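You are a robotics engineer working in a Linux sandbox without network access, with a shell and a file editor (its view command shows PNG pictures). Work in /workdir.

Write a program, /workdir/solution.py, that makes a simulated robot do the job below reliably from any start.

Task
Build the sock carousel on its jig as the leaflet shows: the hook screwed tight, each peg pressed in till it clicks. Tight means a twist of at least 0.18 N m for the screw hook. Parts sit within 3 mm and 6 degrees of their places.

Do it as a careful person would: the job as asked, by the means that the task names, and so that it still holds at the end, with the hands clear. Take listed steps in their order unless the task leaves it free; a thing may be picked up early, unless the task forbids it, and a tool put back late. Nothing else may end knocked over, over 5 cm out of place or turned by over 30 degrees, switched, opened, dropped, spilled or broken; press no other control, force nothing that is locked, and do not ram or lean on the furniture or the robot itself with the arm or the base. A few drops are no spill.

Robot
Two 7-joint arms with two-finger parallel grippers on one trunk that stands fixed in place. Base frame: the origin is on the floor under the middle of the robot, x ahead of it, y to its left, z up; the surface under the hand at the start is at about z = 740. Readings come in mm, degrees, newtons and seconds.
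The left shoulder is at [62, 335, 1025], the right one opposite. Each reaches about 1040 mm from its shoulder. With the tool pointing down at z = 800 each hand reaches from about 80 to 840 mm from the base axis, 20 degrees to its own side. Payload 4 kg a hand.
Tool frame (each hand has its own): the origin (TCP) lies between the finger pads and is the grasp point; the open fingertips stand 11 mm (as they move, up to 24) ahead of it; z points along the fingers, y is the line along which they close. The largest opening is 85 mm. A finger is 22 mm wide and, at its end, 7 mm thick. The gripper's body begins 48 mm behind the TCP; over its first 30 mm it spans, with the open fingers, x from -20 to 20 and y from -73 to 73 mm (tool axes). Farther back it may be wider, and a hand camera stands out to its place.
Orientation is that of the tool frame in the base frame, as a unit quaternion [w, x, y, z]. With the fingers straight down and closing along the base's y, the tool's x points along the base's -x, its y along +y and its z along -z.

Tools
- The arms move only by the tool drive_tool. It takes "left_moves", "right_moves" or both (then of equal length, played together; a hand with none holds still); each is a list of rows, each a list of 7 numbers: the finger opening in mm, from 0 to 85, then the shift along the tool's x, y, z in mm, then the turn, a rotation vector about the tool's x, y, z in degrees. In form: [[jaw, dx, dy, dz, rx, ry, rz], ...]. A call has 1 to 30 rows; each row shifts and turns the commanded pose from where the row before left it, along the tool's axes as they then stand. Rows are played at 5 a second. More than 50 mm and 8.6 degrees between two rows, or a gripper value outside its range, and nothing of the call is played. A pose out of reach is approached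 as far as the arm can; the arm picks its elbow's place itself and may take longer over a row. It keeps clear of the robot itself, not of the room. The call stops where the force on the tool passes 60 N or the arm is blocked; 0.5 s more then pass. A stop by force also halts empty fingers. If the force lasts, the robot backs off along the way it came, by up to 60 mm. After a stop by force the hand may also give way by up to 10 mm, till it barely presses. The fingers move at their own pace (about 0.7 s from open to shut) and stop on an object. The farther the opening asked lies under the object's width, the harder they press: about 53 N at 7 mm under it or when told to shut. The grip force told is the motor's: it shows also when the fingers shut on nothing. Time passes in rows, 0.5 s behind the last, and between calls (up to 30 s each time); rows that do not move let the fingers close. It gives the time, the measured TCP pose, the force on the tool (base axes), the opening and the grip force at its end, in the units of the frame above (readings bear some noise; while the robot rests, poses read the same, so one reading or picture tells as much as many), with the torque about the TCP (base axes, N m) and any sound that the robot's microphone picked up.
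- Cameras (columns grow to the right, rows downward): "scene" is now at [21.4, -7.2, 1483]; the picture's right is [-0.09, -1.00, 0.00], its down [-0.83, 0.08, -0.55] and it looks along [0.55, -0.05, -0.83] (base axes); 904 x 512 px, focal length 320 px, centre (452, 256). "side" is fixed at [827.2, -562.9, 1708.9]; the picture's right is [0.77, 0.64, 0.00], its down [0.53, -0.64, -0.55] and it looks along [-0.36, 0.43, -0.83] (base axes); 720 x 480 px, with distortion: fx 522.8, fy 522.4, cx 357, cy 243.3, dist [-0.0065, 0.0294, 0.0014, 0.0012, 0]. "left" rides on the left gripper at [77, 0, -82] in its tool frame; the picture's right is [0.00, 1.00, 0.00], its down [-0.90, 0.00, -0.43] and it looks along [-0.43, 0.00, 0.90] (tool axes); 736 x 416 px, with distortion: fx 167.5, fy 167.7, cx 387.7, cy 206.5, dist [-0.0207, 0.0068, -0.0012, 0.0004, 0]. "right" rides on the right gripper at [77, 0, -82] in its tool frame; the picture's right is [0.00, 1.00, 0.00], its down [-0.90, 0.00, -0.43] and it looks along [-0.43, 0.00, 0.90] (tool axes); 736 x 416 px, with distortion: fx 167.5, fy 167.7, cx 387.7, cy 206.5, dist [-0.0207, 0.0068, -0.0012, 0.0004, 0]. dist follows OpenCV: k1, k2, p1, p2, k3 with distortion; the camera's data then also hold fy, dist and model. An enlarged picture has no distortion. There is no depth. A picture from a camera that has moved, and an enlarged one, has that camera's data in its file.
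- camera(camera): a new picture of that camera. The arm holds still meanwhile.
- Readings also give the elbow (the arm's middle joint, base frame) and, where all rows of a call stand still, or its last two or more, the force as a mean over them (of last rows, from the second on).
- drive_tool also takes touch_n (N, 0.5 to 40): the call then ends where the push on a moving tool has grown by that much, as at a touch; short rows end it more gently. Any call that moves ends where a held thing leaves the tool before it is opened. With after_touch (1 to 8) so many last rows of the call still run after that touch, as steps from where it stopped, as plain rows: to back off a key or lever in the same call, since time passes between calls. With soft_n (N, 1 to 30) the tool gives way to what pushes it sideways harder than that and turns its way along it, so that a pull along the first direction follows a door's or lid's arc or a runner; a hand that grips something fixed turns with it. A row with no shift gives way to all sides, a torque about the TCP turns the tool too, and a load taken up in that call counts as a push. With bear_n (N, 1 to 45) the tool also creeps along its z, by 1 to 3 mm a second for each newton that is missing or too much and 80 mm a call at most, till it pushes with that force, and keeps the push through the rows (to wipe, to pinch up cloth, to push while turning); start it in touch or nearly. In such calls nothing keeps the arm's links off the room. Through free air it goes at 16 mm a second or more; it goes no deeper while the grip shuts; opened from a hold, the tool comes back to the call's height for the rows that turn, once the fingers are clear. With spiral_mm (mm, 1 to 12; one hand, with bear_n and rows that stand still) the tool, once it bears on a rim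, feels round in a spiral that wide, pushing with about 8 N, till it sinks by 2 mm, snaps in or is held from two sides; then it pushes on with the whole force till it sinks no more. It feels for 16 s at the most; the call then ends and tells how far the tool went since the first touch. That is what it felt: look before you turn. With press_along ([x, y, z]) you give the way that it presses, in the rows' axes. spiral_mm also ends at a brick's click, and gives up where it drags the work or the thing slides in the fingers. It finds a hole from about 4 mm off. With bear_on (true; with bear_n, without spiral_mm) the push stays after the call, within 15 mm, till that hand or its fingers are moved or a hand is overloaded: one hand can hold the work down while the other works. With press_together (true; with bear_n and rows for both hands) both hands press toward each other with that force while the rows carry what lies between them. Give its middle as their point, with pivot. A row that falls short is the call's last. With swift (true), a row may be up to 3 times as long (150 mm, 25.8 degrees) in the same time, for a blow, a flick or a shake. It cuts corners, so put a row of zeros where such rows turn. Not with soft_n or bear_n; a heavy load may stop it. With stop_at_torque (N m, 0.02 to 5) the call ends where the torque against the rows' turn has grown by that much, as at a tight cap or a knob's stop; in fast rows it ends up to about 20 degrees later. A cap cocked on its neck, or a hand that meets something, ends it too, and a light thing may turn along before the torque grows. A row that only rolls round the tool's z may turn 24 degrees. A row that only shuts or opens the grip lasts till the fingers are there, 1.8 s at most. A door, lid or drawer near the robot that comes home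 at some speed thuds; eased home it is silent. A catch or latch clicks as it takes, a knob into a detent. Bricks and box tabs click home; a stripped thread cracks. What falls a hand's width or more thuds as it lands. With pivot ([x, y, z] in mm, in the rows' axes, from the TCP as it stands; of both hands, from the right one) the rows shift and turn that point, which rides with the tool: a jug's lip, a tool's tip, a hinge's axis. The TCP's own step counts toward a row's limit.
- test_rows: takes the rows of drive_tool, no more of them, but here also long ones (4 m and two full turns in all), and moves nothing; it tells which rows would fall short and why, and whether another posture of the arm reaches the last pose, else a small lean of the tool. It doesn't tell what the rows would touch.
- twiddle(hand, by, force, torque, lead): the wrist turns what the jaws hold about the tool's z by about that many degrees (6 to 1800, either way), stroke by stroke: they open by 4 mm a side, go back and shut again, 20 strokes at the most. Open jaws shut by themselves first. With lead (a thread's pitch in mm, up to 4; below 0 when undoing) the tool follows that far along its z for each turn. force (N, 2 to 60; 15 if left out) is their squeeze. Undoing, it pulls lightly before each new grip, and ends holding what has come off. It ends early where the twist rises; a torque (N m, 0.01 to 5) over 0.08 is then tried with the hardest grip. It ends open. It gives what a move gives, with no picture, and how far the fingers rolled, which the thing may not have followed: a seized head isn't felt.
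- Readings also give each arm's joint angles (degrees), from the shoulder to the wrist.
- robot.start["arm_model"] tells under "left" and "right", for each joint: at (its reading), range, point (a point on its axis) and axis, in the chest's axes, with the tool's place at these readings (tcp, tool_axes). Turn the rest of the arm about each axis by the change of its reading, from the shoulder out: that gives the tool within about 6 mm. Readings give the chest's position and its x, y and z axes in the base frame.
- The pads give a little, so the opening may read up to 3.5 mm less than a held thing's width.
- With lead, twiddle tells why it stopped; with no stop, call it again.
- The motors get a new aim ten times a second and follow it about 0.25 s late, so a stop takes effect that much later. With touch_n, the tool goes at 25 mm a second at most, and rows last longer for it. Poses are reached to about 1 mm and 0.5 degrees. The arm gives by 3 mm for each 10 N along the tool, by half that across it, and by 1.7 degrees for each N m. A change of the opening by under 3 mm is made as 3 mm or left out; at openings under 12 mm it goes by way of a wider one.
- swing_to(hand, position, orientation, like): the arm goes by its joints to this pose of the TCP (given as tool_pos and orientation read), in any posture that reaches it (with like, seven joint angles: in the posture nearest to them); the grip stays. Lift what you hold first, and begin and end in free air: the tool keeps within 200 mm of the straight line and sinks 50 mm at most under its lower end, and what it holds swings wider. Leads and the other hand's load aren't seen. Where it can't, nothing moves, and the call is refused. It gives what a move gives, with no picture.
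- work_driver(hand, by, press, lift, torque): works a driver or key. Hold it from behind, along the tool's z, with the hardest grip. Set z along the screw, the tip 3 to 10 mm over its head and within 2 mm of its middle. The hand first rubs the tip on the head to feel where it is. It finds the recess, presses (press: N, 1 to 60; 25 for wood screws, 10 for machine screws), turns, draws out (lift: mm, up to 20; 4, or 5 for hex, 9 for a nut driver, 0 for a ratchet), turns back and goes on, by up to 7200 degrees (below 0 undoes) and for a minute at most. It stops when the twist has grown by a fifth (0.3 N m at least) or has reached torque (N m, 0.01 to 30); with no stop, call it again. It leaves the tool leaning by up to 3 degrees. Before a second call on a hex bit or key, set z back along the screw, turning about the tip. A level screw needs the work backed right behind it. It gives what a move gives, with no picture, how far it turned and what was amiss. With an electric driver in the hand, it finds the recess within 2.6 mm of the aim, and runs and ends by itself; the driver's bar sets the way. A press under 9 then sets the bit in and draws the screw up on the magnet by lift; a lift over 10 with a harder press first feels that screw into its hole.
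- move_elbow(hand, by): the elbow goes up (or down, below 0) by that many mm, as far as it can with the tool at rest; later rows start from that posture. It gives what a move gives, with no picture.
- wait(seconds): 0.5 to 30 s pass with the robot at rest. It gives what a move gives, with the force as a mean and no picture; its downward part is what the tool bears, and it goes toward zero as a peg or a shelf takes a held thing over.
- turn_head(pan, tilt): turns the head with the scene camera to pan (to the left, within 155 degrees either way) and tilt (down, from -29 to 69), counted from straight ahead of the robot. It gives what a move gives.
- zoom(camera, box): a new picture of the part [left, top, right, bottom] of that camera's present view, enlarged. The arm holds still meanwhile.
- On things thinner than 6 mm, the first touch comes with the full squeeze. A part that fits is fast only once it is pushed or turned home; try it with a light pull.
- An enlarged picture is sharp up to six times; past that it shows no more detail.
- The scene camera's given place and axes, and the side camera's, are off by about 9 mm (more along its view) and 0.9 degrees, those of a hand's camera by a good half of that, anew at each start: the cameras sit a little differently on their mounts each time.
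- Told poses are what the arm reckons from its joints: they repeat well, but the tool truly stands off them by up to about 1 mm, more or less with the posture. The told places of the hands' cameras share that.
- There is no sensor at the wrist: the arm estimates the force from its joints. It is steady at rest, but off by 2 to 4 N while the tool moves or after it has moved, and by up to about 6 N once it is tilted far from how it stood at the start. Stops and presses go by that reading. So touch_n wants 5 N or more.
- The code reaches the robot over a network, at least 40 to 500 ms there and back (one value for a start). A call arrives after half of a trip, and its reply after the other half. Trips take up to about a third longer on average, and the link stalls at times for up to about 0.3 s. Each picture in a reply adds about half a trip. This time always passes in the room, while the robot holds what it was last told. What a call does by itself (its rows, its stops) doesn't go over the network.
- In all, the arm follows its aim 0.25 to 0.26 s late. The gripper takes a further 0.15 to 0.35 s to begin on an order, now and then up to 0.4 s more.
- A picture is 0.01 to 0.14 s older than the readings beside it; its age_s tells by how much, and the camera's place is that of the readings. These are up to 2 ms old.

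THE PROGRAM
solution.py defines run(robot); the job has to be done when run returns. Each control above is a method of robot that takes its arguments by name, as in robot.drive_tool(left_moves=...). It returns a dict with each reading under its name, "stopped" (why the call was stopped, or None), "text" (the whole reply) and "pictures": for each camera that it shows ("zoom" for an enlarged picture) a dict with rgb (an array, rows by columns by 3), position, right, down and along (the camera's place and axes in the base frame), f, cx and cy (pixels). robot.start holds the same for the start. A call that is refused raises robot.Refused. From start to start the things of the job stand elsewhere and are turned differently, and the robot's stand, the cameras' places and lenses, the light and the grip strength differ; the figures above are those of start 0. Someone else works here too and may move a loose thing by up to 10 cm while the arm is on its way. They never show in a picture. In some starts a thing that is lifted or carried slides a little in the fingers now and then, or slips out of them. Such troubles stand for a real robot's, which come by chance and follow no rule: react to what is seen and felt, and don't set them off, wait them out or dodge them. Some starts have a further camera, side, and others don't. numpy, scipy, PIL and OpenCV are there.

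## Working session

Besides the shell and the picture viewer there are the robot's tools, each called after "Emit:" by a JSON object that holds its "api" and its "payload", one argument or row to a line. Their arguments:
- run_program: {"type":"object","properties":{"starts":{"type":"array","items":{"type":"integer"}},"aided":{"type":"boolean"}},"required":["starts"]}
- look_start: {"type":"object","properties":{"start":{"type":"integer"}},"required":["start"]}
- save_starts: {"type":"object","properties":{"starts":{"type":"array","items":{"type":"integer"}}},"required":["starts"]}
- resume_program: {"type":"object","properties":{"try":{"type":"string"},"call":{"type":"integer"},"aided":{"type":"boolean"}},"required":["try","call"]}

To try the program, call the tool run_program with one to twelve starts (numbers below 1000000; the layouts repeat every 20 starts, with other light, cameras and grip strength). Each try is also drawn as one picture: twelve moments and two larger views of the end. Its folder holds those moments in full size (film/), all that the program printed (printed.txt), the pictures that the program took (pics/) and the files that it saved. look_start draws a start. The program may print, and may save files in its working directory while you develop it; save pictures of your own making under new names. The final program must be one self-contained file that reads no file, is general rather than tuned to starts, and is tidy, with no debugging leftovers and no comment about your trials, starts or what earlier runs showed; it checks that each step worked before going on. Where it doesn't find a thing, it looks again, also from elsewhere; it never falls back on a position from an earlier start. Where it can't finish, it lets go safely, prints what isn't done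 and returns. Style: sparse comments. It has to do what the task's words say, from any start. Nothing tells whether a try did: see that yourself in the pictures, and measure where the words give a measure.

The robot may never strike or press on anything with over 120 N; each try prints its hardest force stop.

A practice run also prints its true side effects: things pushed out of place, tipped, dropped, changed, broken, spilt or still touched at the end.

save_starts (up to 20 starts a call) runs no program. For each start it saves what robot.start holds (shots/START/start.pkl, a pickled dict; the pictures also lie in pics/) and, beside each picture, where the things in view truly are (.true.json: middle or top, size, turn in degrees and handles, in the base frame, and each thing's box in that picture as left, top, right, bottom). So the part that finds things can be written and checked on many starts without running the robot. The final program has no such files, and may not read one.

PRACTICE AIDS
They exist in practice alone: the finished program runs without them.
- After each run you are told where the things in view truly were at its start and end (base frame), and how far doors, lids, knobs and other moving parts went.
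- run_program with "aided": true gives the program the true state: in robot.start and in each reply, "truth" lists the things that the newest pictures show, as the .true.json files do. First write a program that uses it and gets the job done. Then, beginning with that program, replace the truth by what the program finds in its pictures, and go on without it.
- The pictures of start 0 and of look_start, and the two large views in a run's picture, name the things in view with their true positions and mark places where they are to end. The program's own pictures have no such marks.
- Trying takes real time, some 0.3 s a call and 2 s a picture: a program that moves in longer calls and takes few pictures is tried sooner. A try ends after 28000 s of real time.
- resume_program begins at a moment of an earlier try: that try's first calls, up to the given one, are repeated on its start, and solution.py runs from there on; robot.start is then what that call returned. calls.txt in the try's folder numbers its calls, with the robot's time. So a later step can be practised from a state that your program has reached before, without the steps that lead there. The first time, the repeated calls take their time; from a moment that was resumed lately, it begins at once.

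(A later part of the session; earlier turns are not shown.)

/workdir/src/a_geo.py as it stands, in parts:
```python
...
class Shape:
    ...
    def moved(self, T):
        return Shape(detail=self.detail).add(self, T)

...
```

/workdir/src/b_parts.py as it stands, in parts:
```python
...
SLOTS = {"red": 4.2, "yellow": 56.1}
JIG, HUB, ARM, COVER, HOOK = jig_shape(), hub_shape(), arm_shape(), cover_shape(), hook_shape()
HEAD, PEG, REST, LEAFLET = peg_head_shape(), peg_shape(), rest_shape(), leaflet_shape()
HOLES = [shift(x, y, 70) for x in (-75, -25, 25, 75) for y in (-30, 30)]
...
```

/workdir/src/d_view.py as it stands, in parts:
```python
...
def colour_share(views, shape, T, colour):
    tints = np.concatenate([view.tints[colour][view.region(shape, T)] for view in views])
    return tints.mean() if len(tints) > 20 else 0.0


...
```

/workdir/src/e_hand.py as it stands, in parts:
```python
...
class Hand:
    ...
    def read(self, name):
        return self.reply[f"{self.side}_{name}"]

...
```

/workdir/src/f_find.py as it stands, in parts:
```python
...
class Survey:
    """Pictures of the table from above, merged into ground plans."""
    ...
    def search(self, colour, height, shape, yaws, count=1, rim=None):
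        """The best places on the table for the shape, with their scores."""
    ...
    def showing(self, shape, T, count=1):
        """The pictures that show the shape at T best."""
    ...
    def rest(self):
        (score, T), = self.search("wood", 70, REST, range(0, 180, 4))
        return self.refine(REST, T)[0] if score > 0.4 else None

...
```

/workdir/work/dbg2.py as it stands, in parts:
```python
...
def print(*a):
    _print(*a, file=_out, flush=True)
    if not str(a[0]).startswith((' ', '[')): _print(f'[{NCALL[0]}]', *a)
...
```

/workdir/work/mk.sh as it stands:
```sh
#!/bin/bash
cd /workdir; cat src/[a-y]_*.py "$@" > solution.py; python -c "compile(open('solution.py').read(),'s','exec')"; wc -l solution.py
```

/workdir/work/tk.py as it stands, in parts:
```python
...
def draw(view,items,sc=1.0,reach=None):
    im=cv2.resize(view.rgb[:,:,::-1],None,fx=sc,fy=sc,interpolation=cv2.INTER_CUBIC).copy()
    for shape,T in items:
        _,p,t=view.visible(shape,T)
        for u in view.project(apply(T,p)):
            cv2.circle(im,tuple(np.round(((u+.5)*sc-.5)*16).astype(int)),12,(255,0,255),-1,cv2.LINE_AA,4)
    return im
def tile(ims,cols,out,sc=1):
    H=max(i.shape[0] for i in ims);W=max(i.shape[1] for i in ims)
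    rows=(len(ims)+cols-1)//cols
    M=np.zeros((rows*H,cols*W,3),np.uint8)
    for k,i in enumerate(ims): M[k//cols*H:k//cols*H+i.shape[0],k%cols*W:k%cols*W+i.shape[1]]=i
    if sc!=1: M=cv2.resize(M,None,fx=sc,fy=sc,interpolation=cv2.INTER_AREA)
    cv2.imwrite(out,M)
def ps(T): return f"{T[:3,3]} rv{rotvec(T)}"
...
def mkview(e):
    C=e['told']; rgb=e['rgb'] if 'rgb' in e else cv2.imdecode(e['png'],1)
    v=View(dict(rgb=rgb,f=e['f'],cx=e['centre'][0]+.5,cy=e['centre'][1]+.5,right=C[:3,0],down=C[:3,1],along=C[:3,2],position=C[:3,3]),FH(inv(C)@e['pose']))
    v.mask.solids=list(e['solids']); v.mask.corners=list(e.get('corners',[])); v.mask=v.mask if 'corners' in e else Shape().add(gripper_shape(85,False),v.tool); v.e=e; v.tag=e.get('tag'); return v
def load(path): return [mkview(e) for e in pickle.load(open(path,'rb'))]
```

```bash
cd /workdir && sed -n 400,720p src/h_job.py; cat src/y_run.py
```

```text
        near = share > 0.35 and taker.go(tool @ shift(z=10 - BACK)) and taker.go(tool, step=6, touch_n=8)
        if near:
            taker.grip(0)
        if not near or abs(taker.gap - grip.width) > 4:
            taker.release(jaw)
            taker.failed.append(tool)
            raise Mishap(f"the {taker.side} hand can't take the {part.kind.name}")
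        taker.part, taker.hold, taker.misses = part, Grip(grip.pose, grip.width), 0
        giver.release(opening)
        giver.go(giver.aim @ shift(z=-BACK), step=12)
        self.park(giver)
        self.check_held(taker)
        return True


class Builder(Carrier):
    """Builds the parts in."""

    def locate(self, seat, stance):
        """The part's pose in the seat, corrected by a look at what carries it."""
        hand, goal, base = stance.hand, stance.pose, seat.base
        shape, T = (base.kind.shape, hand.jig @ base.place) if base else (JIG, hand.jig)
        views = [hand.look(apply(T, shape.cloud))]
        if base:
            views = self.masked(views, base)
        if len(views[0].visible(shape, T)[0]) < 40:
            return goal
        found, share = fit(views, shape, T, (2, 2, 0, 0, 0, 0 if shape is COVER else 3))
        if share < 0.4:
            hand.failed.append(stance.tool)
            raise Mishap(f"the place for the {seat.kind.name} doesn't look as it should")
        if seat.kind.shape is ARM:
            pin = apply(goal, (-66, 0, 0))
            return shift(*apply(found @ inv(T), pin) - pin) @ goal
        return found @ inv(T) @ goal

    def insert(self, hand, seat, stance):
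        """Lowers the held part into the seat, trying a little to each side where it catches."""
        kind = seat.kind
        self.approach(stance)
        for dx, dy in ((0, 0), (0, 0), (0, 0.8), (0, -0.8), (0.8, 0), (-0.8, 0)):
            self.check_held(hand)
            goal = self.locate(seat, stance)
            tool = goal @ shift(dx, dy) @ hand.hold.pose @ hand.bias
            hand.go(shift(z=stance.hover) @ tool @ inv(hand.pose) @ hand.aim, step=10)
            hand.settle(shift(z=kind.entry + 2) @ tool)
            hand.go(shift(z=-kind.entry - (3 if kind.shape is PEG else 5)) @ hand.aim,
                    step=max(1.5, kind.entry / 27), touch_n=7)
            height = (hand.pose - tool)[2, 3]
            if height < (kind.entry if kind.shape is HOOK else kind.slack):
                return goal
            hand.rise(stance.hover - height, 6)
            hand.aim = hand.pose
        hand.misses += 1
        hand.failed.append(stance.tool)
        raise Mishap(f"the {kind.name} doesn't go in")

    def inspect(self, hand, seat, goal):
        if not sits(self.masked([hand.look(apply(goal, seat.kind.shape.cloud))], seat), seat.kind, goal):
            raise Mishap(f"the {seat.kind.name} doesn't seem to sit in its place")

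    def fill(self, seat, parts=None):
        hand = self.holder() or self.fetch(partial(self.plan_pick, seat, parts))
        options = self.seat_stances(hand, seat, [hand.hold])
        if seat.kind.shape is HOOK:     # the first stroke needs the wrist's whole range
            options = [stance for stance in options if 115 < hand.posture(stance.tool)[2] < 150]
        stance = easiest(options)
        if hand.misses > 1 or (stance is None and not self.pass_on(hand, seat)):
            self.set_down(hand)
        elif stance:
            clicks = hand.clicks
            goal = self.insert(hand, seat, stance)
            if seat.kind.shape is HOOK:
                return self.screw(hand, seat, True)
            hand.release(stance.jaw)
            hand.rise(45)
            self.inspect(hand, seat, goal)
            seat.fill(True)
            seat.done |= hand.clicks > clicks

    def fit_hook(self, seat):
        """Puts the hook on the stud and screws it down, or goes on where it already stands there."""
        for part in self.loose:
            T = inv(self.jig @ seat.place) @ part.pose
            if part.kind is seat.kind and np.hypot(*T[:2, 3]) < 5 and tilt(T) < 8 and abs(T[2, 3]) < 12:
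                part.pose = self.jig @ seat.place @ shift(*T[:3, 3]) @ turn(z=heading(T))
                hand = self.grasp(lambda: (part, easiest(t for t in self.takes(part) if t.grip in RING_GRIPS)))
                return self.screw(hand, seat, T[2, 3] > 6)
        self.fill(seat)

    def twist(self, hand, angle, drop=0.0, **options):
        """Rolls the tool about its axis; clockwise from above is positive."""
        start, n = hand.aim, int(np.ceil(abs(angle) / (12 if options else 22.5)))
        return hand.go(*[start @ shift(z=drop * k / n) @ turn(z=angle * k / n) for k in range(1, n + 1)],
                       spin=24, **options)

    def regrip(self, hand, low):
        """Takes the hook's ring anew, by half turns, with the wrist's roll just above `low`."""
        part, back = hand.part, (hand.posture(hand.aim)[2] - low) // 180 * 180
        if back:
            hand.release(62)
            self.twist(hand, back)
            hand.grip(0)
            hand.part, hand.hold.pose = part, hand.hold.pose @ turn(z=back)
            hand.check_hold()

    def tighten(self, hand):
        """Tightens the snug hook with the hub in the middle of its play on the key.

        Turning back drags the hub to one end of the play; a push keeps it in the middle afterward.
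        """
        def must(moved):
            if not moved:
                raise Mishap("the hand was stopped while it turned the hook")

        self.regrip(hand, -115)
        must(self.twist(hand, -78) and self.twist(hand, 3.8))
        hand.pause()
        slack = hand.read("torque")[2]
        must(hand.go(hand.aim @ shift(z=9), step=3) and self.twist(hand, 40))
        for _ in range(18):
            must(self.twist(hand, 4))
            hand.pause()
            if hand.read("torque")[2] - slack > TIGHT:
                return True
        hand.rise(9)
        return False

    def screw(self, hand, seat, fresh):
        """Screws the hook, which the hand holds on the stud, down till it is tight."""
        try:
            if fresh:
                hand.go(hand.aim @ shift(z=4.5), step=1.5)
                self.twist(hand, hand.posture(hand.aim)[2] + 95, 3)
            for _ in range(18):
                self.regrip(hand, -20)
                free = self.twist(hand, hand.posture(hand.aim)[2] + 95, 0.7, stop_at_torque=0.3)
                if not free and self.tighten(hand):
                    break
            else:
                raise Mishap("the hook doesn't get tight")
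            yaw = heading(inv(hand.jig) @ hand.pose @ inv(hand.hold.pose))
        finally:
            hand.release(40)
            hand.rise(70)
        seat.place = shift(z=seat.place[2, 3]) @ turn(z=yaw)
        self.inspect(hand, seat, hand.jig @ seat.place)
        seat.fill(True)

    def press(self, seats):
        """Presses pegs home with shut fingertips. Of two, each hand holds the carousel down for the other."""
        options = [[stance for hand in self.hands
                    for stance in stances(hand, [hand.jig @ seat.place], THUMBS, self.room(hand, seat), 25)]
                   for seat in seats]
        chosen, _ = cheapest((sum(s.strain for s in group), partial(crowding, group), group)
                             for group in product(*options) if len({s.hand for s in group}) == len(group))
        if chosen is None:
            raise Mishap(f"a {seats[0].kind.name} can't be reached to press it")
        hands, tops = [stance.hand for stance in chosen], {}
        for seat, stance, hand in zip(seats, chosen, hands):
            hand.jaw = 0.0
            self.approach(stance, alone=not tops)
            tops[hand] = self.locate(seat, stance) @ stance.grip.pose @ hand.bias
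        for hand in hands:
            hand.go(shift(z=5) @ tops[hand] @ inv(hand.pose) @ hand.aim, step=6)
            hand.pause()
        unloaded = {hand: hand.force for hand in hands}
        pressing = [hand for hand, seat in zip(hands, seats) if not seat.done]
        due, full = self.clicks + len(pressing), set()
        self.together(hands, -10)
        for hand in pressing * 2:       # a click may come from the other hand's peg
            if self.clicks < due and hand not in full and self.push(hand, unloaded[hand], tops[hand]):
                full.add(hand)
        for seat in seats:
            seat.done |= self.clicks >= due or (seat.forced and len(full) == len(pressing))
            seat.forced |= len(full) == len(pressing)
        self.together(hands, 40)
        if not all(seat.done for seat in seats):
            for stance in chosen:
                stance.hand.failed.append(stance.tool)
            raise Mishap(f"a {seats[0].kind.name} didn't click")

    @property
    def clicks(self):
        return sum(hand.clicks for hand in self.hands)

    def push(self, hand, unloaded, top):
        """Pushes a peg till a click. True where, with none, it bore more than any catch needs."""
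        start, clicks, force = hand.aim, hand.clicks, np.zeros(3)
        while hand.clicks == clicks and force[2] < 49 and (start - hand.aim)[2, 3] < 45:
            if not hand.go(shift(*np.clip(force[:2] / 5, -1, 1), -3 if force[2] < 40 else -1.5) @ hand.aim):
                break
            hand.pause()
            force = hand.force - unloaded
        on_top = abs((hand.pose - top)[2, 3]) < 7
        hand.go(start, step=5)
        return on_top and force[2] > 45 and hand.clicks == clicks

    def together(self, hands, height):
        """Moves the hands up or down at once."""
        moves = {}
        for hand in hands:
            moves[f"{hand.side}_moves"], aims = hand.rows([shift(z=height * k / 6) @ hand.aim for k in range(1, 7)])
            hand.aim = aims[-1]
        reply = self.robot.drive_tool(**moves)
        hands[0].clicks += clicks_in(reply)
        for hand in hands:
            hand.reply = reply
        if reply["stopped"]:
            raise Mishap("the hands were stopped at the pegs")

    def advance(self):
        """Takes the next step of the leaflet, the seats farthest from the pegs' hand first."""
        kind = next(seat.kind for seat in self.seats if not seat.done)
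        shoulder = self.hands[int(self.rest[1, 3] < self.jig[1, 3])].shoulder
        todo = sorted((seat for seat in self.seats if seat.kind is kind and not seat.done),
                      key=lambda seat: -np.linalg.norm((self.jig @ seat.place)[:3, 3] - shoulder))
        empty, holder = [seat for seat in todo if not seat.filled], self.holder()
        if holder and (holder.part.kind is not kind or not empty):
            self.set_down(holder)
        elif kind.shape is HOOK:
            self.fit_hook(todo[0])
        elif kind.shape is not PEG:
            self.fill(todo[0])
        elif empty:
            self.fill_slot(todo, empty)
        elif kind is KINDS["red"]:
            self.press(todo[:1])
        else:
            alike = [seat for seat in self.seats if seat.kind is kind]
            self.press([todo[0], min(alike, key=lambda seat: seat.place[:2, 3] @ todo[0].place[:2, 3])])

    def fill_slot(self, todo, empty):
        """A peg for a slot that is hard to serve goes by way of a near one, where the other hand takes it."""
        def cost(parts, seat):
            return direct([take for part in parts for take in self.takes(part)], self.gives(seat))[1]

        holder = self.holder()
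        if holder:
            served = (seat for seat in empty if easiest(self.seat_stances(holder, seat, [holder.hold])))
            return self.fill(next(served, empty[0]))
        far, pegs = empty[0], [part for part in self.loose if part.kind is empty[0].kind]
        straight = cost(pegs, far)
        for near in todo[:todo.index(far):-1] if straight > 3 else ():
            part = Part(near.kind, self.jig @ near.place)
            was, near.filled = near.filled, False
            if cost([part], far) < straight - 1:
                if was:
                    self.loose.append(part)
                    return self.fill(far, [part])
                if cost(pegs, near) < 3:
                    return self.fill(near)
            near.filled = was
        return self.fill(far)

    def withdraw(self):
        """Takes both hands out of the way, wherever they were stopped."""
        for hand in sorted(self.hands, key=lambda hand: bool(hand.part)):
            hand.pause()
            hand.aim = hand.pose
            hand.check_hold()
            if hand.pose[2, 3] < 1000:
                away = shift(z=40) @ hand.aim if hand.part else hand.aim @ shift(z=-BACK)
                hand.go(hand.within_reach(away), step=5, touch_n=12)
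        for hand in sorted(self.hands, key=lambda hand: bool(hand.part)):
            self.park(hand)
            if not hand.part and hand.gap < 80:
                hand.grip(85)

    def build(self):
        astray, lost, best, attempts = True, True, 0, 0
        while not all(seat.done for seat in self.seats):
            progress = sum(seat.filled + seat.done for seat in self.seats)
            if progress > best:
                best, attempts, self.doubted = progress, 0, []
                for hand in self.hands:
                    hand.failed = []
            attempts += 1
            if attempts > PATIENCE:
                raise GiveUp("one step failed again and again")
            try:
                if astray:
                    self.withdraw()
                if lost:
                    self.survey()
                    if not self.holder():
                        self.make_way()
                astray = lost = False
                self.advance()
            except (Mishap, self.robot.Refused) as mishap:
                print(f"Trying again: {mishap}.")
                astray, lost = True, lost or not isinstance(mishap, Blocked)
                if getattr(mishap, "spot", None) is not None:
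                    self.doubted.append(mishap.spot)

    def finish(self):
        """Sets down what is still held and takes the hands away."""
        for _ in range(4):
            try:
                self.withdraw()
                if not self.holder():
                    return
                self.set_down(self.holder())
            except (Mishap, GiveUp, self.robot.Refused) as mishap:
                print(f"Clearing up: {mishap}.")


def run(robot):
    job = Builder(robot)
    try:
        job.build()
        print("The carousel is built.")
    except GiveUp as reason:
        print(f"Stopped: {reason}. Not done:", ", ".join(seat.kind.name for seat in job.seats if not seat.done))
    job.finish()
```

```bash
cd /workdir && cat work/sv.py; cat work/tk.py | head -60; grep -v "^    v\|TRUTH" runs/032_start12/trace.txt | cut -c1-200 | head -150
```

```text
# usage: sv.py run v1 v2 ... : show views with their fits
exec(open('/workdir/work/tk.py').read())
run=glob.glob(f'/workdir/runs/{sys.argv[1]}*')[0]
L=pickle.load(open(run+'/log2.pkl','rb'))
ims=[]
for a in sys.argv[2:]:
    n=int(a.rstrip('r')); e=L['views'][n]; im=cv2.imdecode(e['png'],1)[:,:,::-1].copy()
    fs=[f for f in L['fits'] if f['view']==n]
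    if fs and not a.endswith('r'):
        f=max(fs,key=lambda f:f['share'])
        for u in f['px']: cv2.circle(im,tuple(np.round(u*16).astype(int)),12,(255,0,255),-1,cv2.LINE_AA,4)
        cv2.putText(im,f"{f['who']} {f['share']:.2f}",(60,20),0,.6,(0,0,255),2)
    cv2.putText(im,str(n),(5,20),0,.6,(0,0,255),2)
    ims.append(im)
tile(ims,1 if len(ims)==1 else 2 if len(ims)<=6 else 3,'/workdir/work/o.png',1 if len(ims)<=6 else .75)
import sys,glob,pickle,json,os
for f in sorted(glob.glob('/workdir/src/[a-y]_*.py')): exec(compile(open(f).read(),f,'exec'))
np.set_printoptions(precision=2, suppress=True, linewidth=200)
def draw(view,items,sc=1.0,reach=None):
    im=cv2.resize(view.rgb[:,:,::-1],None,fx=sc,fy=sc,interpolation=cv2.INTER_CUBIC).copy()
    for shape,T in items:
        _,p,t=view.visible(shape,T)
        for u in view.project(apply(T,p)):
            cv2.circle(im,tuple(np.round(((u+.5)*sc-.5)*16).astype(int)),12,(255,0,255),-1,cv2.LINE_AA,4)
    return im
def tile(ims,cols,out,sc=1):
    H=max(i.shape[0] for i in ims);W=max(i.shape[1] for i in ims)
    rows=(len(ims)+cols-1)//cols
    M=np.zeros((rows*H,cols*W,3),np.uint8)
    for k,i in enumerate(ims): M[k//cols*H:k//cols*H+i.shape[0],k%cols*W:k%cols*W+i.shape[1]]=i
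    if sc!=1: M=cv2.resize(M,None,fx=sc,fy=sc,interpolation=cv2.INTER_AREA)
    cv2.imwrite(out,M)
def ps(T): return f"{T[:3,3]} rv{rotvec(T)}"
def fitdims(build,dims,free,stage,nv,spread,reaches):
    """stage(v)-> list of (view,T); joint fit of dims"""
    dims=dict(dims); v=np.zeros(nv); spread=np.r_[spread,np.full(len(free),3.)]
    for reach in reaches:
        sh=build(**dims); pairs=[]
        for view,T in stage(v):
            idx,p,t=view.visible(sh,T)
            pairs.append((idx,apply(inv(T),view.eye),*view.find_edges(apply(T,p),t@T[:3,:3].T,reach)))
        weight=np.concatenate([p[-1] for p in pairs])
        def mis(u,s): return np.concatenate([((view.project(apply(T,s.edges(eye)[0][idx]))-px)*n).sum(1) for (view,T),(idx,eye,px,n,_) in zip(stage(u),pairs)])
        m=mis(v,sh); J=[(mis(v+.01*e,sh)-m)/.01 for e in np.eye(nv)]
        for k in free:
            for eps in (1e-4,-1e-4):
                s2=build(**{**dims,k:dims[k]+eps})
                if len(s2.points)==len(sh.points) and len(s2.cores)==len(sh.cores): break
            J.append((mis(v,s2)-m)/eps)
        J=np.stack(J,1); left=m
        for soft in (reach,reach/2,reach/4,reach/4):
            w=weight/(1+(left/soft)**2)**2/.25
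            st=-np.linalg.solve(J.T@(J*w[:,None])+np.diag(spread**-2.),J.T@(w*m)+np.r_[v,np.zeros(len(free))]/spread**2); left=m+J@st
        v=v+st[:nv]
        for k,x in zip(free,st[nv:]): dims[k]+=x
    stage(v)
    print('median miss',np.median(np.abs(left[weight>.3])),'share',np.mean((weight>.15)&(np.abs(left)<.4)))
    print({k:round(float(x),2) for k,x in dims.items()})
    return v,dims
class FH:
    def __init__(self,mount=np.eye(4)): self.mount=mount
def mkview(e):
    C=e['told']; rgb=e['rgb'] if 'rgb' in e else cv2.imdecode(e['png'],1)
    v=View(dict(rgb=rgb,f=e['f'],cx=e['centre'][0]+.5,cy=e['centre'][1]+.5,right=C[:3,0],down=C[:3,1],along=C[:3,2],position=C[:3,3]),FH(inv(C)@e['pose']))
    v.mask.solids=list(e['solids']); v.mask.corners=list(e.get('corners',[])); v.mask=v.mask if 'corners' in e else Shape().add(gripper_shape(85,False),v.tool); v.e=e; v.tag=e.get('tag'); return v
def load(path): return [mkview(e) for e in pickle.load(open(path,'rb'))]
[6] t14.7 survey 
[20] t29.1 calibrate right
   mount [-3.29  2.61 -4.65] rv[-0.11 -0.54 -0.32] jig [ 1.39 -2.35 -1.5 ] rv[ 0.04 -0.01  0.21]
[41] t52.8 calibrate left
   mount [0.07 2.49 3.2 ] rv[ 0.46  0.37 -0.24] jig [ 1.21 -2.    0.32] rv[-0.05 -0.07  0.48]
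  traces#0 red [[347.0, -76.0, 818.0]]
  study#1 red peg v18.. spot [347. -76. 818.] score 0.78 mid [343.98 -78.41 785.75] tilt 2 true ([343.0, -79.0, 787.0], 0) 17s
  traces#2 yellow [[409.0, -89.0, 818.0]]
  study#3 yellow peg v25.. spot [409. -89. 818.] score 0.79 mid [403.46 -86.28 786.18] tilt 1 true ([403.0, -86.0, 787.0], 0) 18s
  traces#4 red [[338.0, -182.0, 824.0], [348.0, -82.0, 820.0]]
  study#5 red peg v36.. spot [ 338. -182.  824.] score 0.83 mid [ 331.77 -177.87  785.99] tilt 1 true ([331.0, -178.0, 787.0], 0) 11s
  study#6 red peg v43.. spot [348. -82. 820.] score 0.77 mid [342.94 -78.62 785.87] tilt 1 true ([343.0, -79.0, 787.0], 0) 11s
  traces#7 yellow [[334.0, -229.0, 830.0], [402.0, -139.0, 818.0], [409.0, -86.0, 818.0]]
  study#8 yellow peg v50.. spot [ 334. -229.  830.] score 0.77 mid [ 324.88 -226.25  786.04] tilt 2 true ([325.0, -228.0, 787.0], 0) 10s
  study#9 yellow peg v57.. spot [ 402. -139.  818.] score 0.75 mid [ 397.03 -134.85  785.92] tilt 2 true ([397.0, -136.0, 787.0], 0) 13s
  study#10 yellow peg v64.. spot [409. -86. 818.] score 0.64 mid [403.2  -85.32 785.94] tilt 1 true ([403.0, -86.0, 787.0], 0) 10s
    [('arm', 448, 415, 740, 0), ('arm', 313, 302, 740, 0), ('arm', 288, 461, 740, 0), ('arm', 437, 517, 740, 0), ('hook', 533, -89, 754, 96), ('cover', 316, -355, 740, 0), ('hub', 585, 170, 740, 0)] y
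[229] t324.2 grasp 
    pick left hub [585.9 168.1 762.5] gap 58.0 lean 1 posture [554.  46.  -8.]
[240] t355.2 insert left hub#0 
      [248] t365.8 left [412.2 149.6 832.6] F[-0.4, -0.2, 1.4] gap 58 heard None  touch
    miss [-0.58 -0.21  0.37] F [-0.4 -0.2  1.4] posture [416.  38.  28.]
[251] t368.4 grasp 
    pick left arm [289.8 456.9 768.8] gap 20.2 lean 9 posture [292.  19.  45.]
[260] t380.6 insert left arm#1 
      [268] t391.6 left [470.1 207.6 850.6] F[-1.1, -0.2, 1.4] gap 20 heard None  touch
    miss [ 0.29 -0.32  0.98] F [-1.1 -0.2  1.4] posture [471.  51.  53.]
[271] t394.1 grasp 
    pick right arm [288.2 303.4 767.2] gap 20.2 lean 0 posture [679.  68. 107.]
[282] t413.0 insert right arm#2 
    miss [ 0.36  0.66 -0.26] F [-1.2 -0.5  6.5] posture [ 625.   65. -105.]
[293] t430.4 grasp 
    pick left arm [443.8 408.1 766.5] gap 20.2 lean 0 posture [392.  25.  46.]
[304] t445.3 insert left arm#4 
      [312] t457.7 left [467.8  95.1 848.7] F[0.1, 0.6, 1.2] gap 20 heard None  touch
    miss [-0.06 -0.23  1.18] F [0.1 0.6 1.2] posture [489.  47. -14.]
[315] t460.5 grasp 
    pick left arm [429.4 516.8 767.9] gap 20.2 lean 0 posture [413.  28. -25.]
[324] t473.0 insert left arm#3 
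      [331] t484.3 left [358.2  94.  850.8] F[-0.4, -1.3, 2.4] gap 20 heard None  touch
    miss [ 0.29 -0.54  1.2 ] F [-0.4 -1.3  2.4] posture [406.  40. -94.]
[334] t486.8 grasp 
    pick left cover [ 314.8 -352.2  764.2] gap 58.0 lean 9 posture [685.  60.  11.]
[343] t498.9 insert left cover#5 
      [353] t518.1 left [411.2 152.1 858.2] F[-0.4, 0.3, 1.7] gap 58 heard None  touch
    miss [ 0.18 -0.18  0.98] F [-0.4  0.3  1.7] posture [376.  29. -35.]
[356] t520.8 grasp 
    pick left hook [526.8 -82.6 768. ] gap 26.6 lean 0 posture [626.  58.  -9.]
[365] t532.9 pass_on left hook#6
[379] t554.6 insert right hook#6 
      [387] t568.6 right [414.2 150.4 918.2] F[0.5, 0.0, 1.8] gap 6 heard None  touch
    miss [0.71 0.32 9.74] F [0.5 0.  1.8] posture [641.  76. 132.]
[387] t568.6 screw right hook#6 
      twist 227 [415.  150.3 917.2] F[ 1.7 -0.1  8.7] Tz 0.06 j7 -68.4 gap 6.5 elbow [143.0, 9.9, 1259.1]
      twist 180 [415.4 149.9 909.9] F[ 4.1 -0.2  0.9] Tz 0.04 j7 -113.2 gap 6.8 elbow [329.1, -139.0, 1285.9]
      twist 180 [415.  149.5 909. ] F[ 3.9 -0.2 -1.4] Tz 0.01 j7 -114.2 gap 6.8 elbow [332.1, -142.2, 1285.0]
      twist 180 [414.4 150.2 907.9] F[ 1.5 -0.9 -0.1] Tz -0.06 j7 -115.5 gap 6.8 elbow [339.0, -143.9, 1279.2]
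      [405] t621.2 right [414.  151.7 908. ] F[-0.7, 0.8, -0.1] gap 7 heard None  torque
      twist 180 [414.  151.7 908. ] F[-0.7  0.8 -0.1] Tz 0.03 j7 19.8 gap 6.8 elbow [384.9, -162.1, 1233.1]
      twist 4 [413.6 150.8 908.4] F[-2.  -1.3 -0.8] Tz -0.05 j7 90.6 gap 6.8 elbow [405.1, -161.9, 1198.0]
      twist 40 [413.3 152.  908.1] F[-3.6 -3.5 12.6] Tz -0.03 j7 59.2 gap 6.8 elbow [361.3, -155.0, 1260.8]
      twist 4 [413.3 152.  908. ] F[-4.6 -4.3 13.1] Tz 0.05 j7 55.7 gap 6.8 elbow [359.0, -155.1, 1263.1]
      twist 4 [413.3 152.5 908.1] F[-2.7 -3.2 12.5] Tz 0.01 j7 51.9 gap 6.8 elbow [356.9, -151.9, 1265.0]
      twist 4 [413.4 152.2 908. ] F[-2.5 -1.7 13.4] Tz 0.13 j7 48.3 gap 6.8 elbow [355.2, -153.0, 1267.0]
      twist 4 [413.5 152.2 908. ] F[-2.5 -3.7 12.9] Tz 0.0 j7 44.4 gap 6.8 elbow [354.0, -153.0, 1269.0]
      twist 4 [413.6 152.2 908. ] F[-1.4 -3.5 12.5] Tz -0.01 j7 40.8 gap 6.8 elbow [351.9, -152.0, 1271.1]
      twist 4 [413.8 152.5 908. ] F[-1.9 -2.2 11.5] Tz -0.07 j7 37.4 gap 6.8 elbow [350.1, -150.0, 1272.1]
      twist 4 [413.8 152.4 907.9] F[-2.  -2.7 12.1] Tz 0.02 j7 33.7 gap 6.8 elbow [347.9, -150.0, 1274.2]
      twist 4 [414.3 152.6 907.8] F[-2.5 -2.3 13. ] Tz 0.07 j7 30.2 gap 6.8 elbow [345.8, -150.0, 1274.8]
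      twist 4 [414.4 153.1 907.8] F[-2.1 -2.8 13.2] Tz -0.02 j7 26.7 gap 6.8 elbow [343.9, -146.9, 1276.1]
      twist 4 [414.  152.7 907.7] F[-2.  -2.1 11.8] Tz 0.03 j7 22.9 gap 6.8 elbow [341.9, -148.1, 1279.0]
      twist 4 [414.3 153.  907.7] F[-1.9 -1.8 10.8] Tz -0.06 j7 19.4 gap 6.8 elbow [340.1, -146.0, 1280.0]
      twist 4 [414.4 153.1 907.7] F[-1.9 -1.6 11.5] Tz 0.01 j7 15.8 gap 6.8 elbow [337.9, -145.0, 1281.1]
      twist 4 [414.5 152.9 907.7] F[-2.  -2.2 12. ] Tz 0.06 j7 11.8 gap 6.8 elbow [336.2, -145.0, 1284.0]
      twist 4 [414.6 153.1 907.7] F[-2.5 -3.  11. ] Tz -0.14 j7 8.6 gap 6.8 elbow [334.0, -143.1, 1283.9]
      twist 4 [414.6 152.6 907.7] F[-2.7 -2.  11. ] Tz -0.07 j7 5.0 gap 6.8 elbow [332.1, -143.0, 1286.1]
      twist 4 [414.6 152.4 907.7] F[-2.8 -2.  11.4] Tz -0.14 j7 0.4 gap 6.8 elbow [332.0, -144.1, 1286.1]
      twist 4 [415.  152.8 907.8] F[-1.1 -1.7 10.6] Tz -0.14 j7 -3.0 gap 6.8 elbow [331.2, -141.8, 1286.1]
      twist 4 [415.  152.7 907.7] F[-1.1 -0.9 12.2] Tz -0.05 j7 -6.6 gap 6.8 elbow [328.1, -141.2, 1288.0]
      twist 107 [415.9 149.1 907.6] F[ 1.7 -3.2  1.4] Tz 0.05 j7 -102.6 gap 6.8 elbow [277.1, -111.0, 1311.2]
      twist 180 [415.3 149.4 906.6] F[ 3.2 -1.5 -0.2] Tz 0.15 j7 -109.4 gap 6.8 elbow [306.1, -129.1, 1300.9]
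      twist 180 [415.5 149.5 905.9] F[ 2.9 -2.8 -0.6] Tz 0.02 j7 -110.6 gap 6.8 elbow [311.1, -132.0, 1298.0]
      twist 180 [415.4 149.2 905.4] F[ 1.4 -1.9  0.7] Tz -0.18 j7 -111.6 gap 6.8 elbow [317.1, -134.9, 1294.9]
      twist 180 [416.  149.5 904.6] F[ 2.9 -1.3  0.7] Tz 0.01 j7 -114.4 gap 6.8 elbow [331.0, -141.0, 1284.9]
      twist 180 [415.6 149.2 903.7] F[ 2.2 -2.6  0.3] Tz -0.04 j7 -115.7 gap 6.8 elbow [336.0, -144.1, 1282.2]
      twist 180 [414.8 150.  903. ] F[ 2.1 -2.2 -0.6] Tz -0.01 j7 -116.2 gap 6.8 elbow [339.8, -145.0, 1279.0]
      [476] t741.5 right [413.9 149.6 902.3] F[1.6, 0.0, -0.5] gap 7 heard None  torque
      twist 180 [413.9 149.6 902.3] F[ 1.6  0.  -0.5] Tz -0.05 j7 -114.5 gap 6.8 elbow [346.9, -150.1, 1274.9]
      twist 4 [414.4 150.3 902.3] F[0.  0.7 0. ] Tz 0.0 j7 -49.2 gap 6.8 elbow [396.0, -162.9, 1216.0]
      twist 40 [414.  150.2 901.9] F[ 1.1 -2.  12.6] Tz 0.15 j7 -79.0 gap 6.8 elbow [344.8, -148.0, 1276.0]
      twist 4 [414.1 150.4 901.9] F[-0.9 -2.8 13.1] Tz 0.13 j7 -82.2 gap 6.8 elbow [343.1, -147.0, 1277.1]
      twist 4 [414.  150.3 901.8] F[ 0.9 -1.1 13.4] Tz 0.1 j7 -85.8 gap 6.8 elbow [341.0, -147.0, 1279.0]
      twist 4 [414.  150.2 901.8] F[ 2.4 -1.9 13. ] Tz 0.06 j7 -89.4 gap 6.8 elbow [339.0, -146.1, 1281.1]
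      twist 4 [414.  150.3 901.8] F[ 0.  -4.1 13.2] Tz 0.21 j7 -93.0 gap 7.2 elbow [336.0, -144.0, 1282.1]
      twist 4 [414.  150.3 901.8] F[-0.2 -3.9 12.5] Tz 0.12 j7 -96.3 gap 7.2 elbow [334.0, -143.0, 1284.1]
      twist 4 [413.7 150.  901.5] F[-0.1 -3.1 13.7] Tz 0.17 j7 -99.9 gap 7.2 elbow [332.0, -142.9, 1286.1]
      twist 4 [413.7 149.9 901.5] F[ 0.5 -2.6 11.9] Tz 0.07 j7 -103.4 gap 7.2 elbow [330.0, -140.9, 1286.9]
      twist 4 [413.6 149.9 901.5] F[ 0.5 -2.4 12.1] Tz 0.08 j7 -107.6 gap 7.2 elbow [331.0, -141.9, 1286.1]
      twist 4 [413.5 149.8 901.5] F[-0.1 -3.2 12.7] Tz 0.25 j7 -111.2 gap 7.2 elbow [328.9, -141.0, 1286.9]
      twist 4 [413.5 149.6 901.5] F[-0.9 -2.8 11.7] Tz 0.29 j7 -114.6 gap 7.2 elbow [327.2, -141.0, 1289.0]
      twist 4 [413.4 149.7 901.5] F[-0.8 -3.9 11.6] Tz 0.24 j7 -118.2 gap 7.2 elbow [325.0, -138.9, 1290.1]
      twist 4 [413.3 149.6 901.4] F[-1.7 -3.4 11. ] Tz 0.31 j7 -121.5 gap 7.2 elbow [323.0, -138.0, 1291.8]
      twist 4 [413.2 149.5 901.4] F[-0.2 -3.4 11.6] Tz 0.32 j7 -124.9 gap 7.2 elbow [320.1, -136.8, 1292.9]
      twist 4 [413.2 149.4 901.6] F[ 0.1 -3.5 11.7] Tz 0.34 j7 -128.6 gap 7.2 elbow [317.9, -136.0, 1294.8]
      twist 4 [413.2 149.4 901.6] F[-0.2 -4.  10.6] Tz 0.49 j7 -132.2 gap 7.2 elbow [316.1, -135.0, 1295.9]
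      twist 4 [413.1 149.3 901.6] F[-1.  -5.1 12. ] Tz 0.44 j7 -135.5 gap 7.2 elbow [314.1, -134.0, 1297.1]
      twist 4 [413.1 149.2 901.6] F[-1.7 -3.2 10.9] Tz 0.54 j7 -138.8 gap 7.6 elbow [311.9, -133.3, 1297.9]
      twist 4 [413.  149.2 901.6] F[-2.7 -4.9 11.2] Tz 0.56 j7 -142.2 gap 7.6 elbow [310.0, -131.1, 1298.9]
      [522] t790.9 right [413.5 149.5 902.5] F[-0.8, -0.4, 0.0] gap 7 heard None  torque
      twist 145 [413.5 149.5 902.5] F[-0.8 -0.4  0. ] Tz -0.08 j7 9.1 gap 7.2 elbow [382.0, -161.0, 1237.0]
      twist 4 [413.  150.  902.5] F[ 1.4  0.4 -1.4] Tz 0.16 j7 79.0 gap 6.8 elbow [404.0, -162.9, 1201.2]
      twist 40 [412.8 149.7 902. ] F[-1.1 -4.6 12.5] Tz 0.43 j7 49.1 gap 7.2 elbow [359.0, -156.0, 1265.1]
      twist 4 [412.8 149.7 902. ] F[-1.3 -4.8 12.4] Tz 0.58 j7 45.4 gap 7.2 elbow [357.0, -156.0, 1266.9]
      twist 4 [412.9 149.8 902. ] F[-1.9 -4.3 12.6] Tz 0.4 j7 41.8 gap 7.2 elbow [355.2, -155.0, 1269.0]
      twist 4 [413.  149.9 901.8] F[-1.3 -4.  11.9] Tz 0.56 j7 38.2 gap 7.2 elbow [353.0, -155.2, 1270.9]
      twist 4 [412.9 149.8 901.8] F[-1.  -5.2 12.6] Tz 0.7 j7 34.8 gap 7.2 elbow [351.1, -153.1, 1272.1]
      twist 4 [412.9 149.8 901.8] F[-1.5 -4.6 11.6] Tz 0.63 j7 31.3 gap 7.6 elbow [349.1, -153.0, 1274.1]
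      twist 4 [412.8 149.8 901.8] F[-2.2 -6.3 12. ] Tz 0.53 j7 27.8 gap 7.6 elbow [346.8, -152.0, 1276.0]
      twist 4 [412.8 149.7 901.8] F[-1.4 -5.2 12. ] Tz 0.72 j7 24.2 gap 7.6 elbow [345.0, -152.0, 1277.9]
      twist 4 [412.7 149.6 901.8] F[-0.5 -4.9 12.7] Tz 0.56 j7 20.6 gap 7.6 elbow [342.9, -151.1, 1279.0]
      twist 4 [412.7 149.6 901.8] F[ 0.6 -4.5 11.4] Tz 0.58 j7 17.3 gap 7.6 elbow [341.1, -150.1, 1281.2]
      twist 4 [412.6 149.6 901.8] F[-0.7 -4.7 12.4] Tz 0.73 j7 13.8 gap 7.9 elbow [338.9, -149.1, 1281.9]
      twist 4 [412.5 149.6 901.8] F[-0.6 -5.6 12.1] Tz 0.74 j7 10.3 gap 7.9 elbow [336.9, -148.0, 1284.2]
      twist 4 [412.4 149.5 901.9] F[-1.  -5.9 12. ] Tz 0.82 j7 6.6 gap 7.9 elbow [335.0, -147.1, 1285.1]
      twist 4 [412.4 149.5 901.8] F[-2.9 -6.8 12. ] Tz 0.91 j7 3.3 gap 7.9 elbow [334.0, -146.0, 1286.0]
[556] t825.3 grasp 
    pick left red peg [ 331.  -176.3  836.1] gap 14.0 lean 1 posture [590.  59. -33.]
[567] t843.7 insert left red peg#7 
    miss [-0.12 -0.48  0.98] F [0.2 0.  3.6] posture [461.  47.  59.]
[580] t868.0 grasp 
    pick right red peg [ 390.4 -186.5  838. ] gap 14.0 lean 0 posture [381.  35.  58.]
[591] t884.1 insert right red peg#8 
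    miss [ 0.77 -0.52  0.63] F [ 1.1 -0.6  3.2] posture [637.  68.  75.]
[601] t899.6 grasp 
    pick right red peg [ 337.1 -128.3  838.2] gap 14.0 lean 0 posture [365.  33.  46.]
[610] t911.0 insert right red peg#10 
    miss [ 0.03 -0.18  1.38] F [-1.1 -0.8  4.4] posture [609.  64.  92.]
[620] t925.7 grasp 
    pick right red peg [343.2 -80.6 835.9] gap 14.0 lean 1 posture [399.  37.  42.]
[629] t936.3 insert right red peg#9 
    miss [-0.33 -0.71  0.62] F [-1.4 -2.9  3.8] posture [529.  53.  -8.]
[640] t953.5 press 
      [653] t970.9 left [476.8 213.7 871.7] F[-3.6, 0.5, 22.4] gap 0 heard snap  None
[656] t974.8 press 
      [675] t998.0 right [349.5 214.4 871.2] F[-1.1, -4.5, 28.6] gap 0 heard snap  None
[678] t1002.3 press 
      [693] t1021.7 right [475.9  85.8 871.9] F[-1.7, -2.8, 26.8] gap 0 heard snap  None
[696] t1026.0 press 
      [711] t1042.2 right [348.2  87.3 871.3] F[-0.5, -4.1, 31.5] gap 0 heard snap  None
[714] t1046.5 grasp 
```

```bash
cd /workdir && work/mk.sh work/dbg2.py && python work/sv.py 032_start12 161 161r
```

```text
2118 solution.py
```

View /workdir/work/o.png

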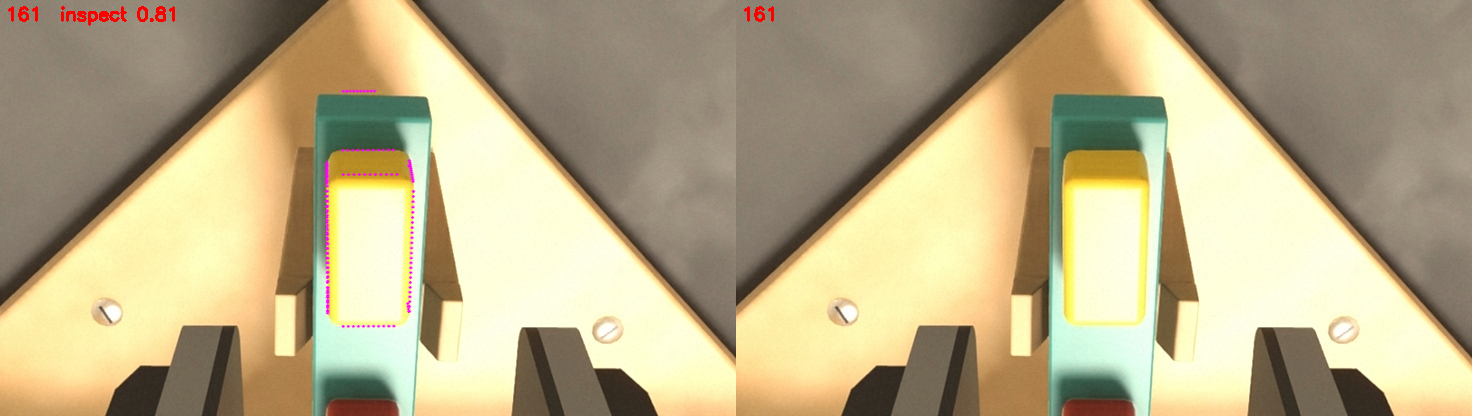

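```bash
cd /workdir && python work/sv.py 032_start12 0r 1r 2r 3r; ls runs/032_start12; cat runs/032_start12/printed.txt | tail -20
```

```text
calls.txt
film
film.png
log2.pkl
pics
printed.txt
solution.py
trace.txt
    job.build()
    ~~~~~~~~~^^
  File "solution.py", line 1966, in build
    self.survey()
    ~~~~~~~~~~~^^
  File "solution.py", line 2056, in g
    r = f(self, *a, **k)
  File "solution.py", line 1418, in survey
    views += self.review()
             ~~~~~~~~~~~^^
  File "solution.py", line 2057, in g
    if after: after(self, r, *a)
              ~~~~~^^^^^^^^^^^^^
  File "solution.py", line 2061, in <lambda>
    traced(Bench, 'review', lambda j, r: print('   ', ''.join('.fD'[s.filled + s.done] for s in j.seats)))
                                                      ~~~~~~~^^^^^^^^^^^^^^^^^^^^^^^^^^^^^^^^^^^^^^^^^^^
  File "solution.py", line 2061, in <genexpr>
    traced(Bench, 'review', lambda j, r: print('   ', ''.join('.fD'[s.filled + s.done] for s in j.seats)))
                                                              ~~~~~^^^^^^^^^^^^^^^^^^^
TypeError: string indices must be integers, not 'numpy.bool'
```

View /workdir/work/o.png

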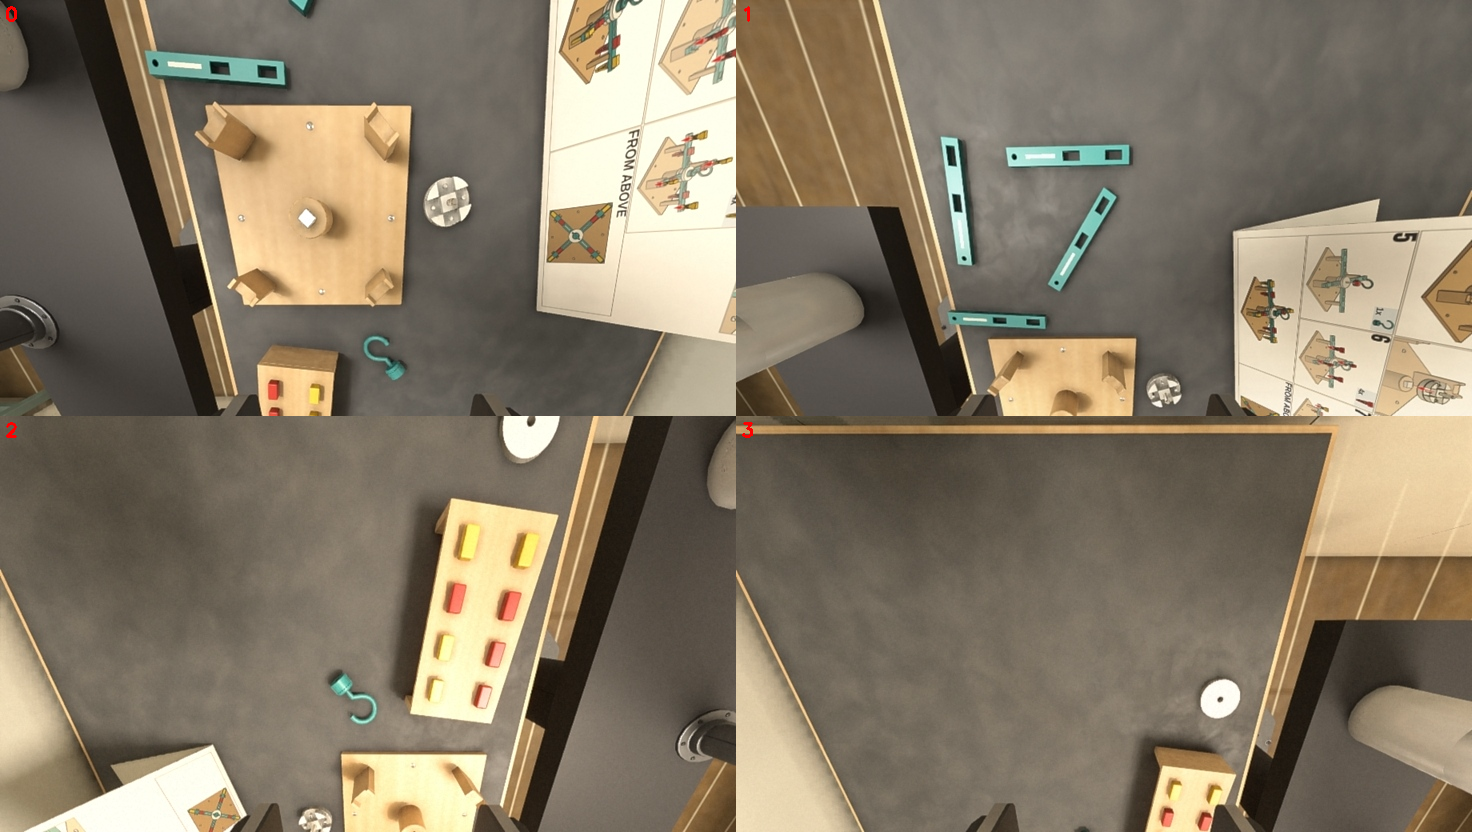

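```bash
cd /workdir && cat > work/t20.py <<'E'
exec(open('/workdir/work/tk.py').read())
run=glob.glob(f'/workdir/runs/{sys.argv[1]}*')[0]
L=pickle.load(open(run+'/log2.pkl','rb'))
st=L['states'][min(L['states'])]
print('rest',ps(st['rest']),'jig',ps(st['jig']))
print([ (t['name'],t['centre'],t.get('turn')) for t in L['views'][2]['truth'] if 'rest' in t['name']])
V=[]
for e in L['views'][:4]:
    v=mkview(e); h=st['hands'][e['side']=='right']; v.hand.mount=h['mount']; V.append(v)
s=Survey(V); s.known=JIG.moved(st['jig'])
print([(round(a,2),ps(T)) for a,T in s.search("wood", 70, REST, range(0, 180, 4),3)])
R=s.rest(); print(ps(R))
for hole in HOLES:
    views=s.showing(HEAD,R@hole); print(V.index(views[0]),[round(float(colour_share(views,HEAD,R@hole,c)),2) for c in SLOTS])
tile([draw(v,[(REST,R)]+[(HEAD,R@h) for h in HOLES]) for v in V],2,'/workdir/work/o.png')
E
python work/t20.py 032_start12
```

```text
Traceback (most recent call last):
  File "/workdir/work/t20.py", line 5, in <module>
    print('rest',ps(st['rest']),'jig',ps(st['jig']))
                 ~~^^^^^^^^^^^^
  File "<string>", line 18, in ps
TypeError: 'NoneType' object is not subscriptable
```

```bash
cd /workdir && sed -i "s/st=L\['states'\]\[min(L\['states'\])\]/st=L['states'][sorted(L['states'])[1]]/" work/t20.py && python work/t20.py 032_start12
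```

```text
rest [ 364.83 -156.87  740.  ] rv[ 0.    0.   83.11] jig [412.59 150.1  740.  ] rv[ 0.    0.   45.35]
[('peg rest', [364.0, -157.0, 775.0], None)]
[(np.float64(0.46), '[ 365.  -157.5  740. ] rv[ 0.  0. 84.]'), (np.float64(0.39), '[ 227.5 -562.5  740. ] rv[0. 0. 0.]'), (np.float64(0.36), '[927.5 280.  740. ] rv[  0.   0. 104.]')]
[ 364.83 -156.86  740.  ] rv[ 0.    0.   83.11]
2 [0.0, 0.91]
2 [0.0, 0.85]
2 [0.93, 0.0]
2 [0.92, 0.0]
2 [0.0, 0.31]
2 [0.76, 0.0]
2 [0.0, 0.23]
2 [0.37, 0.0]
```

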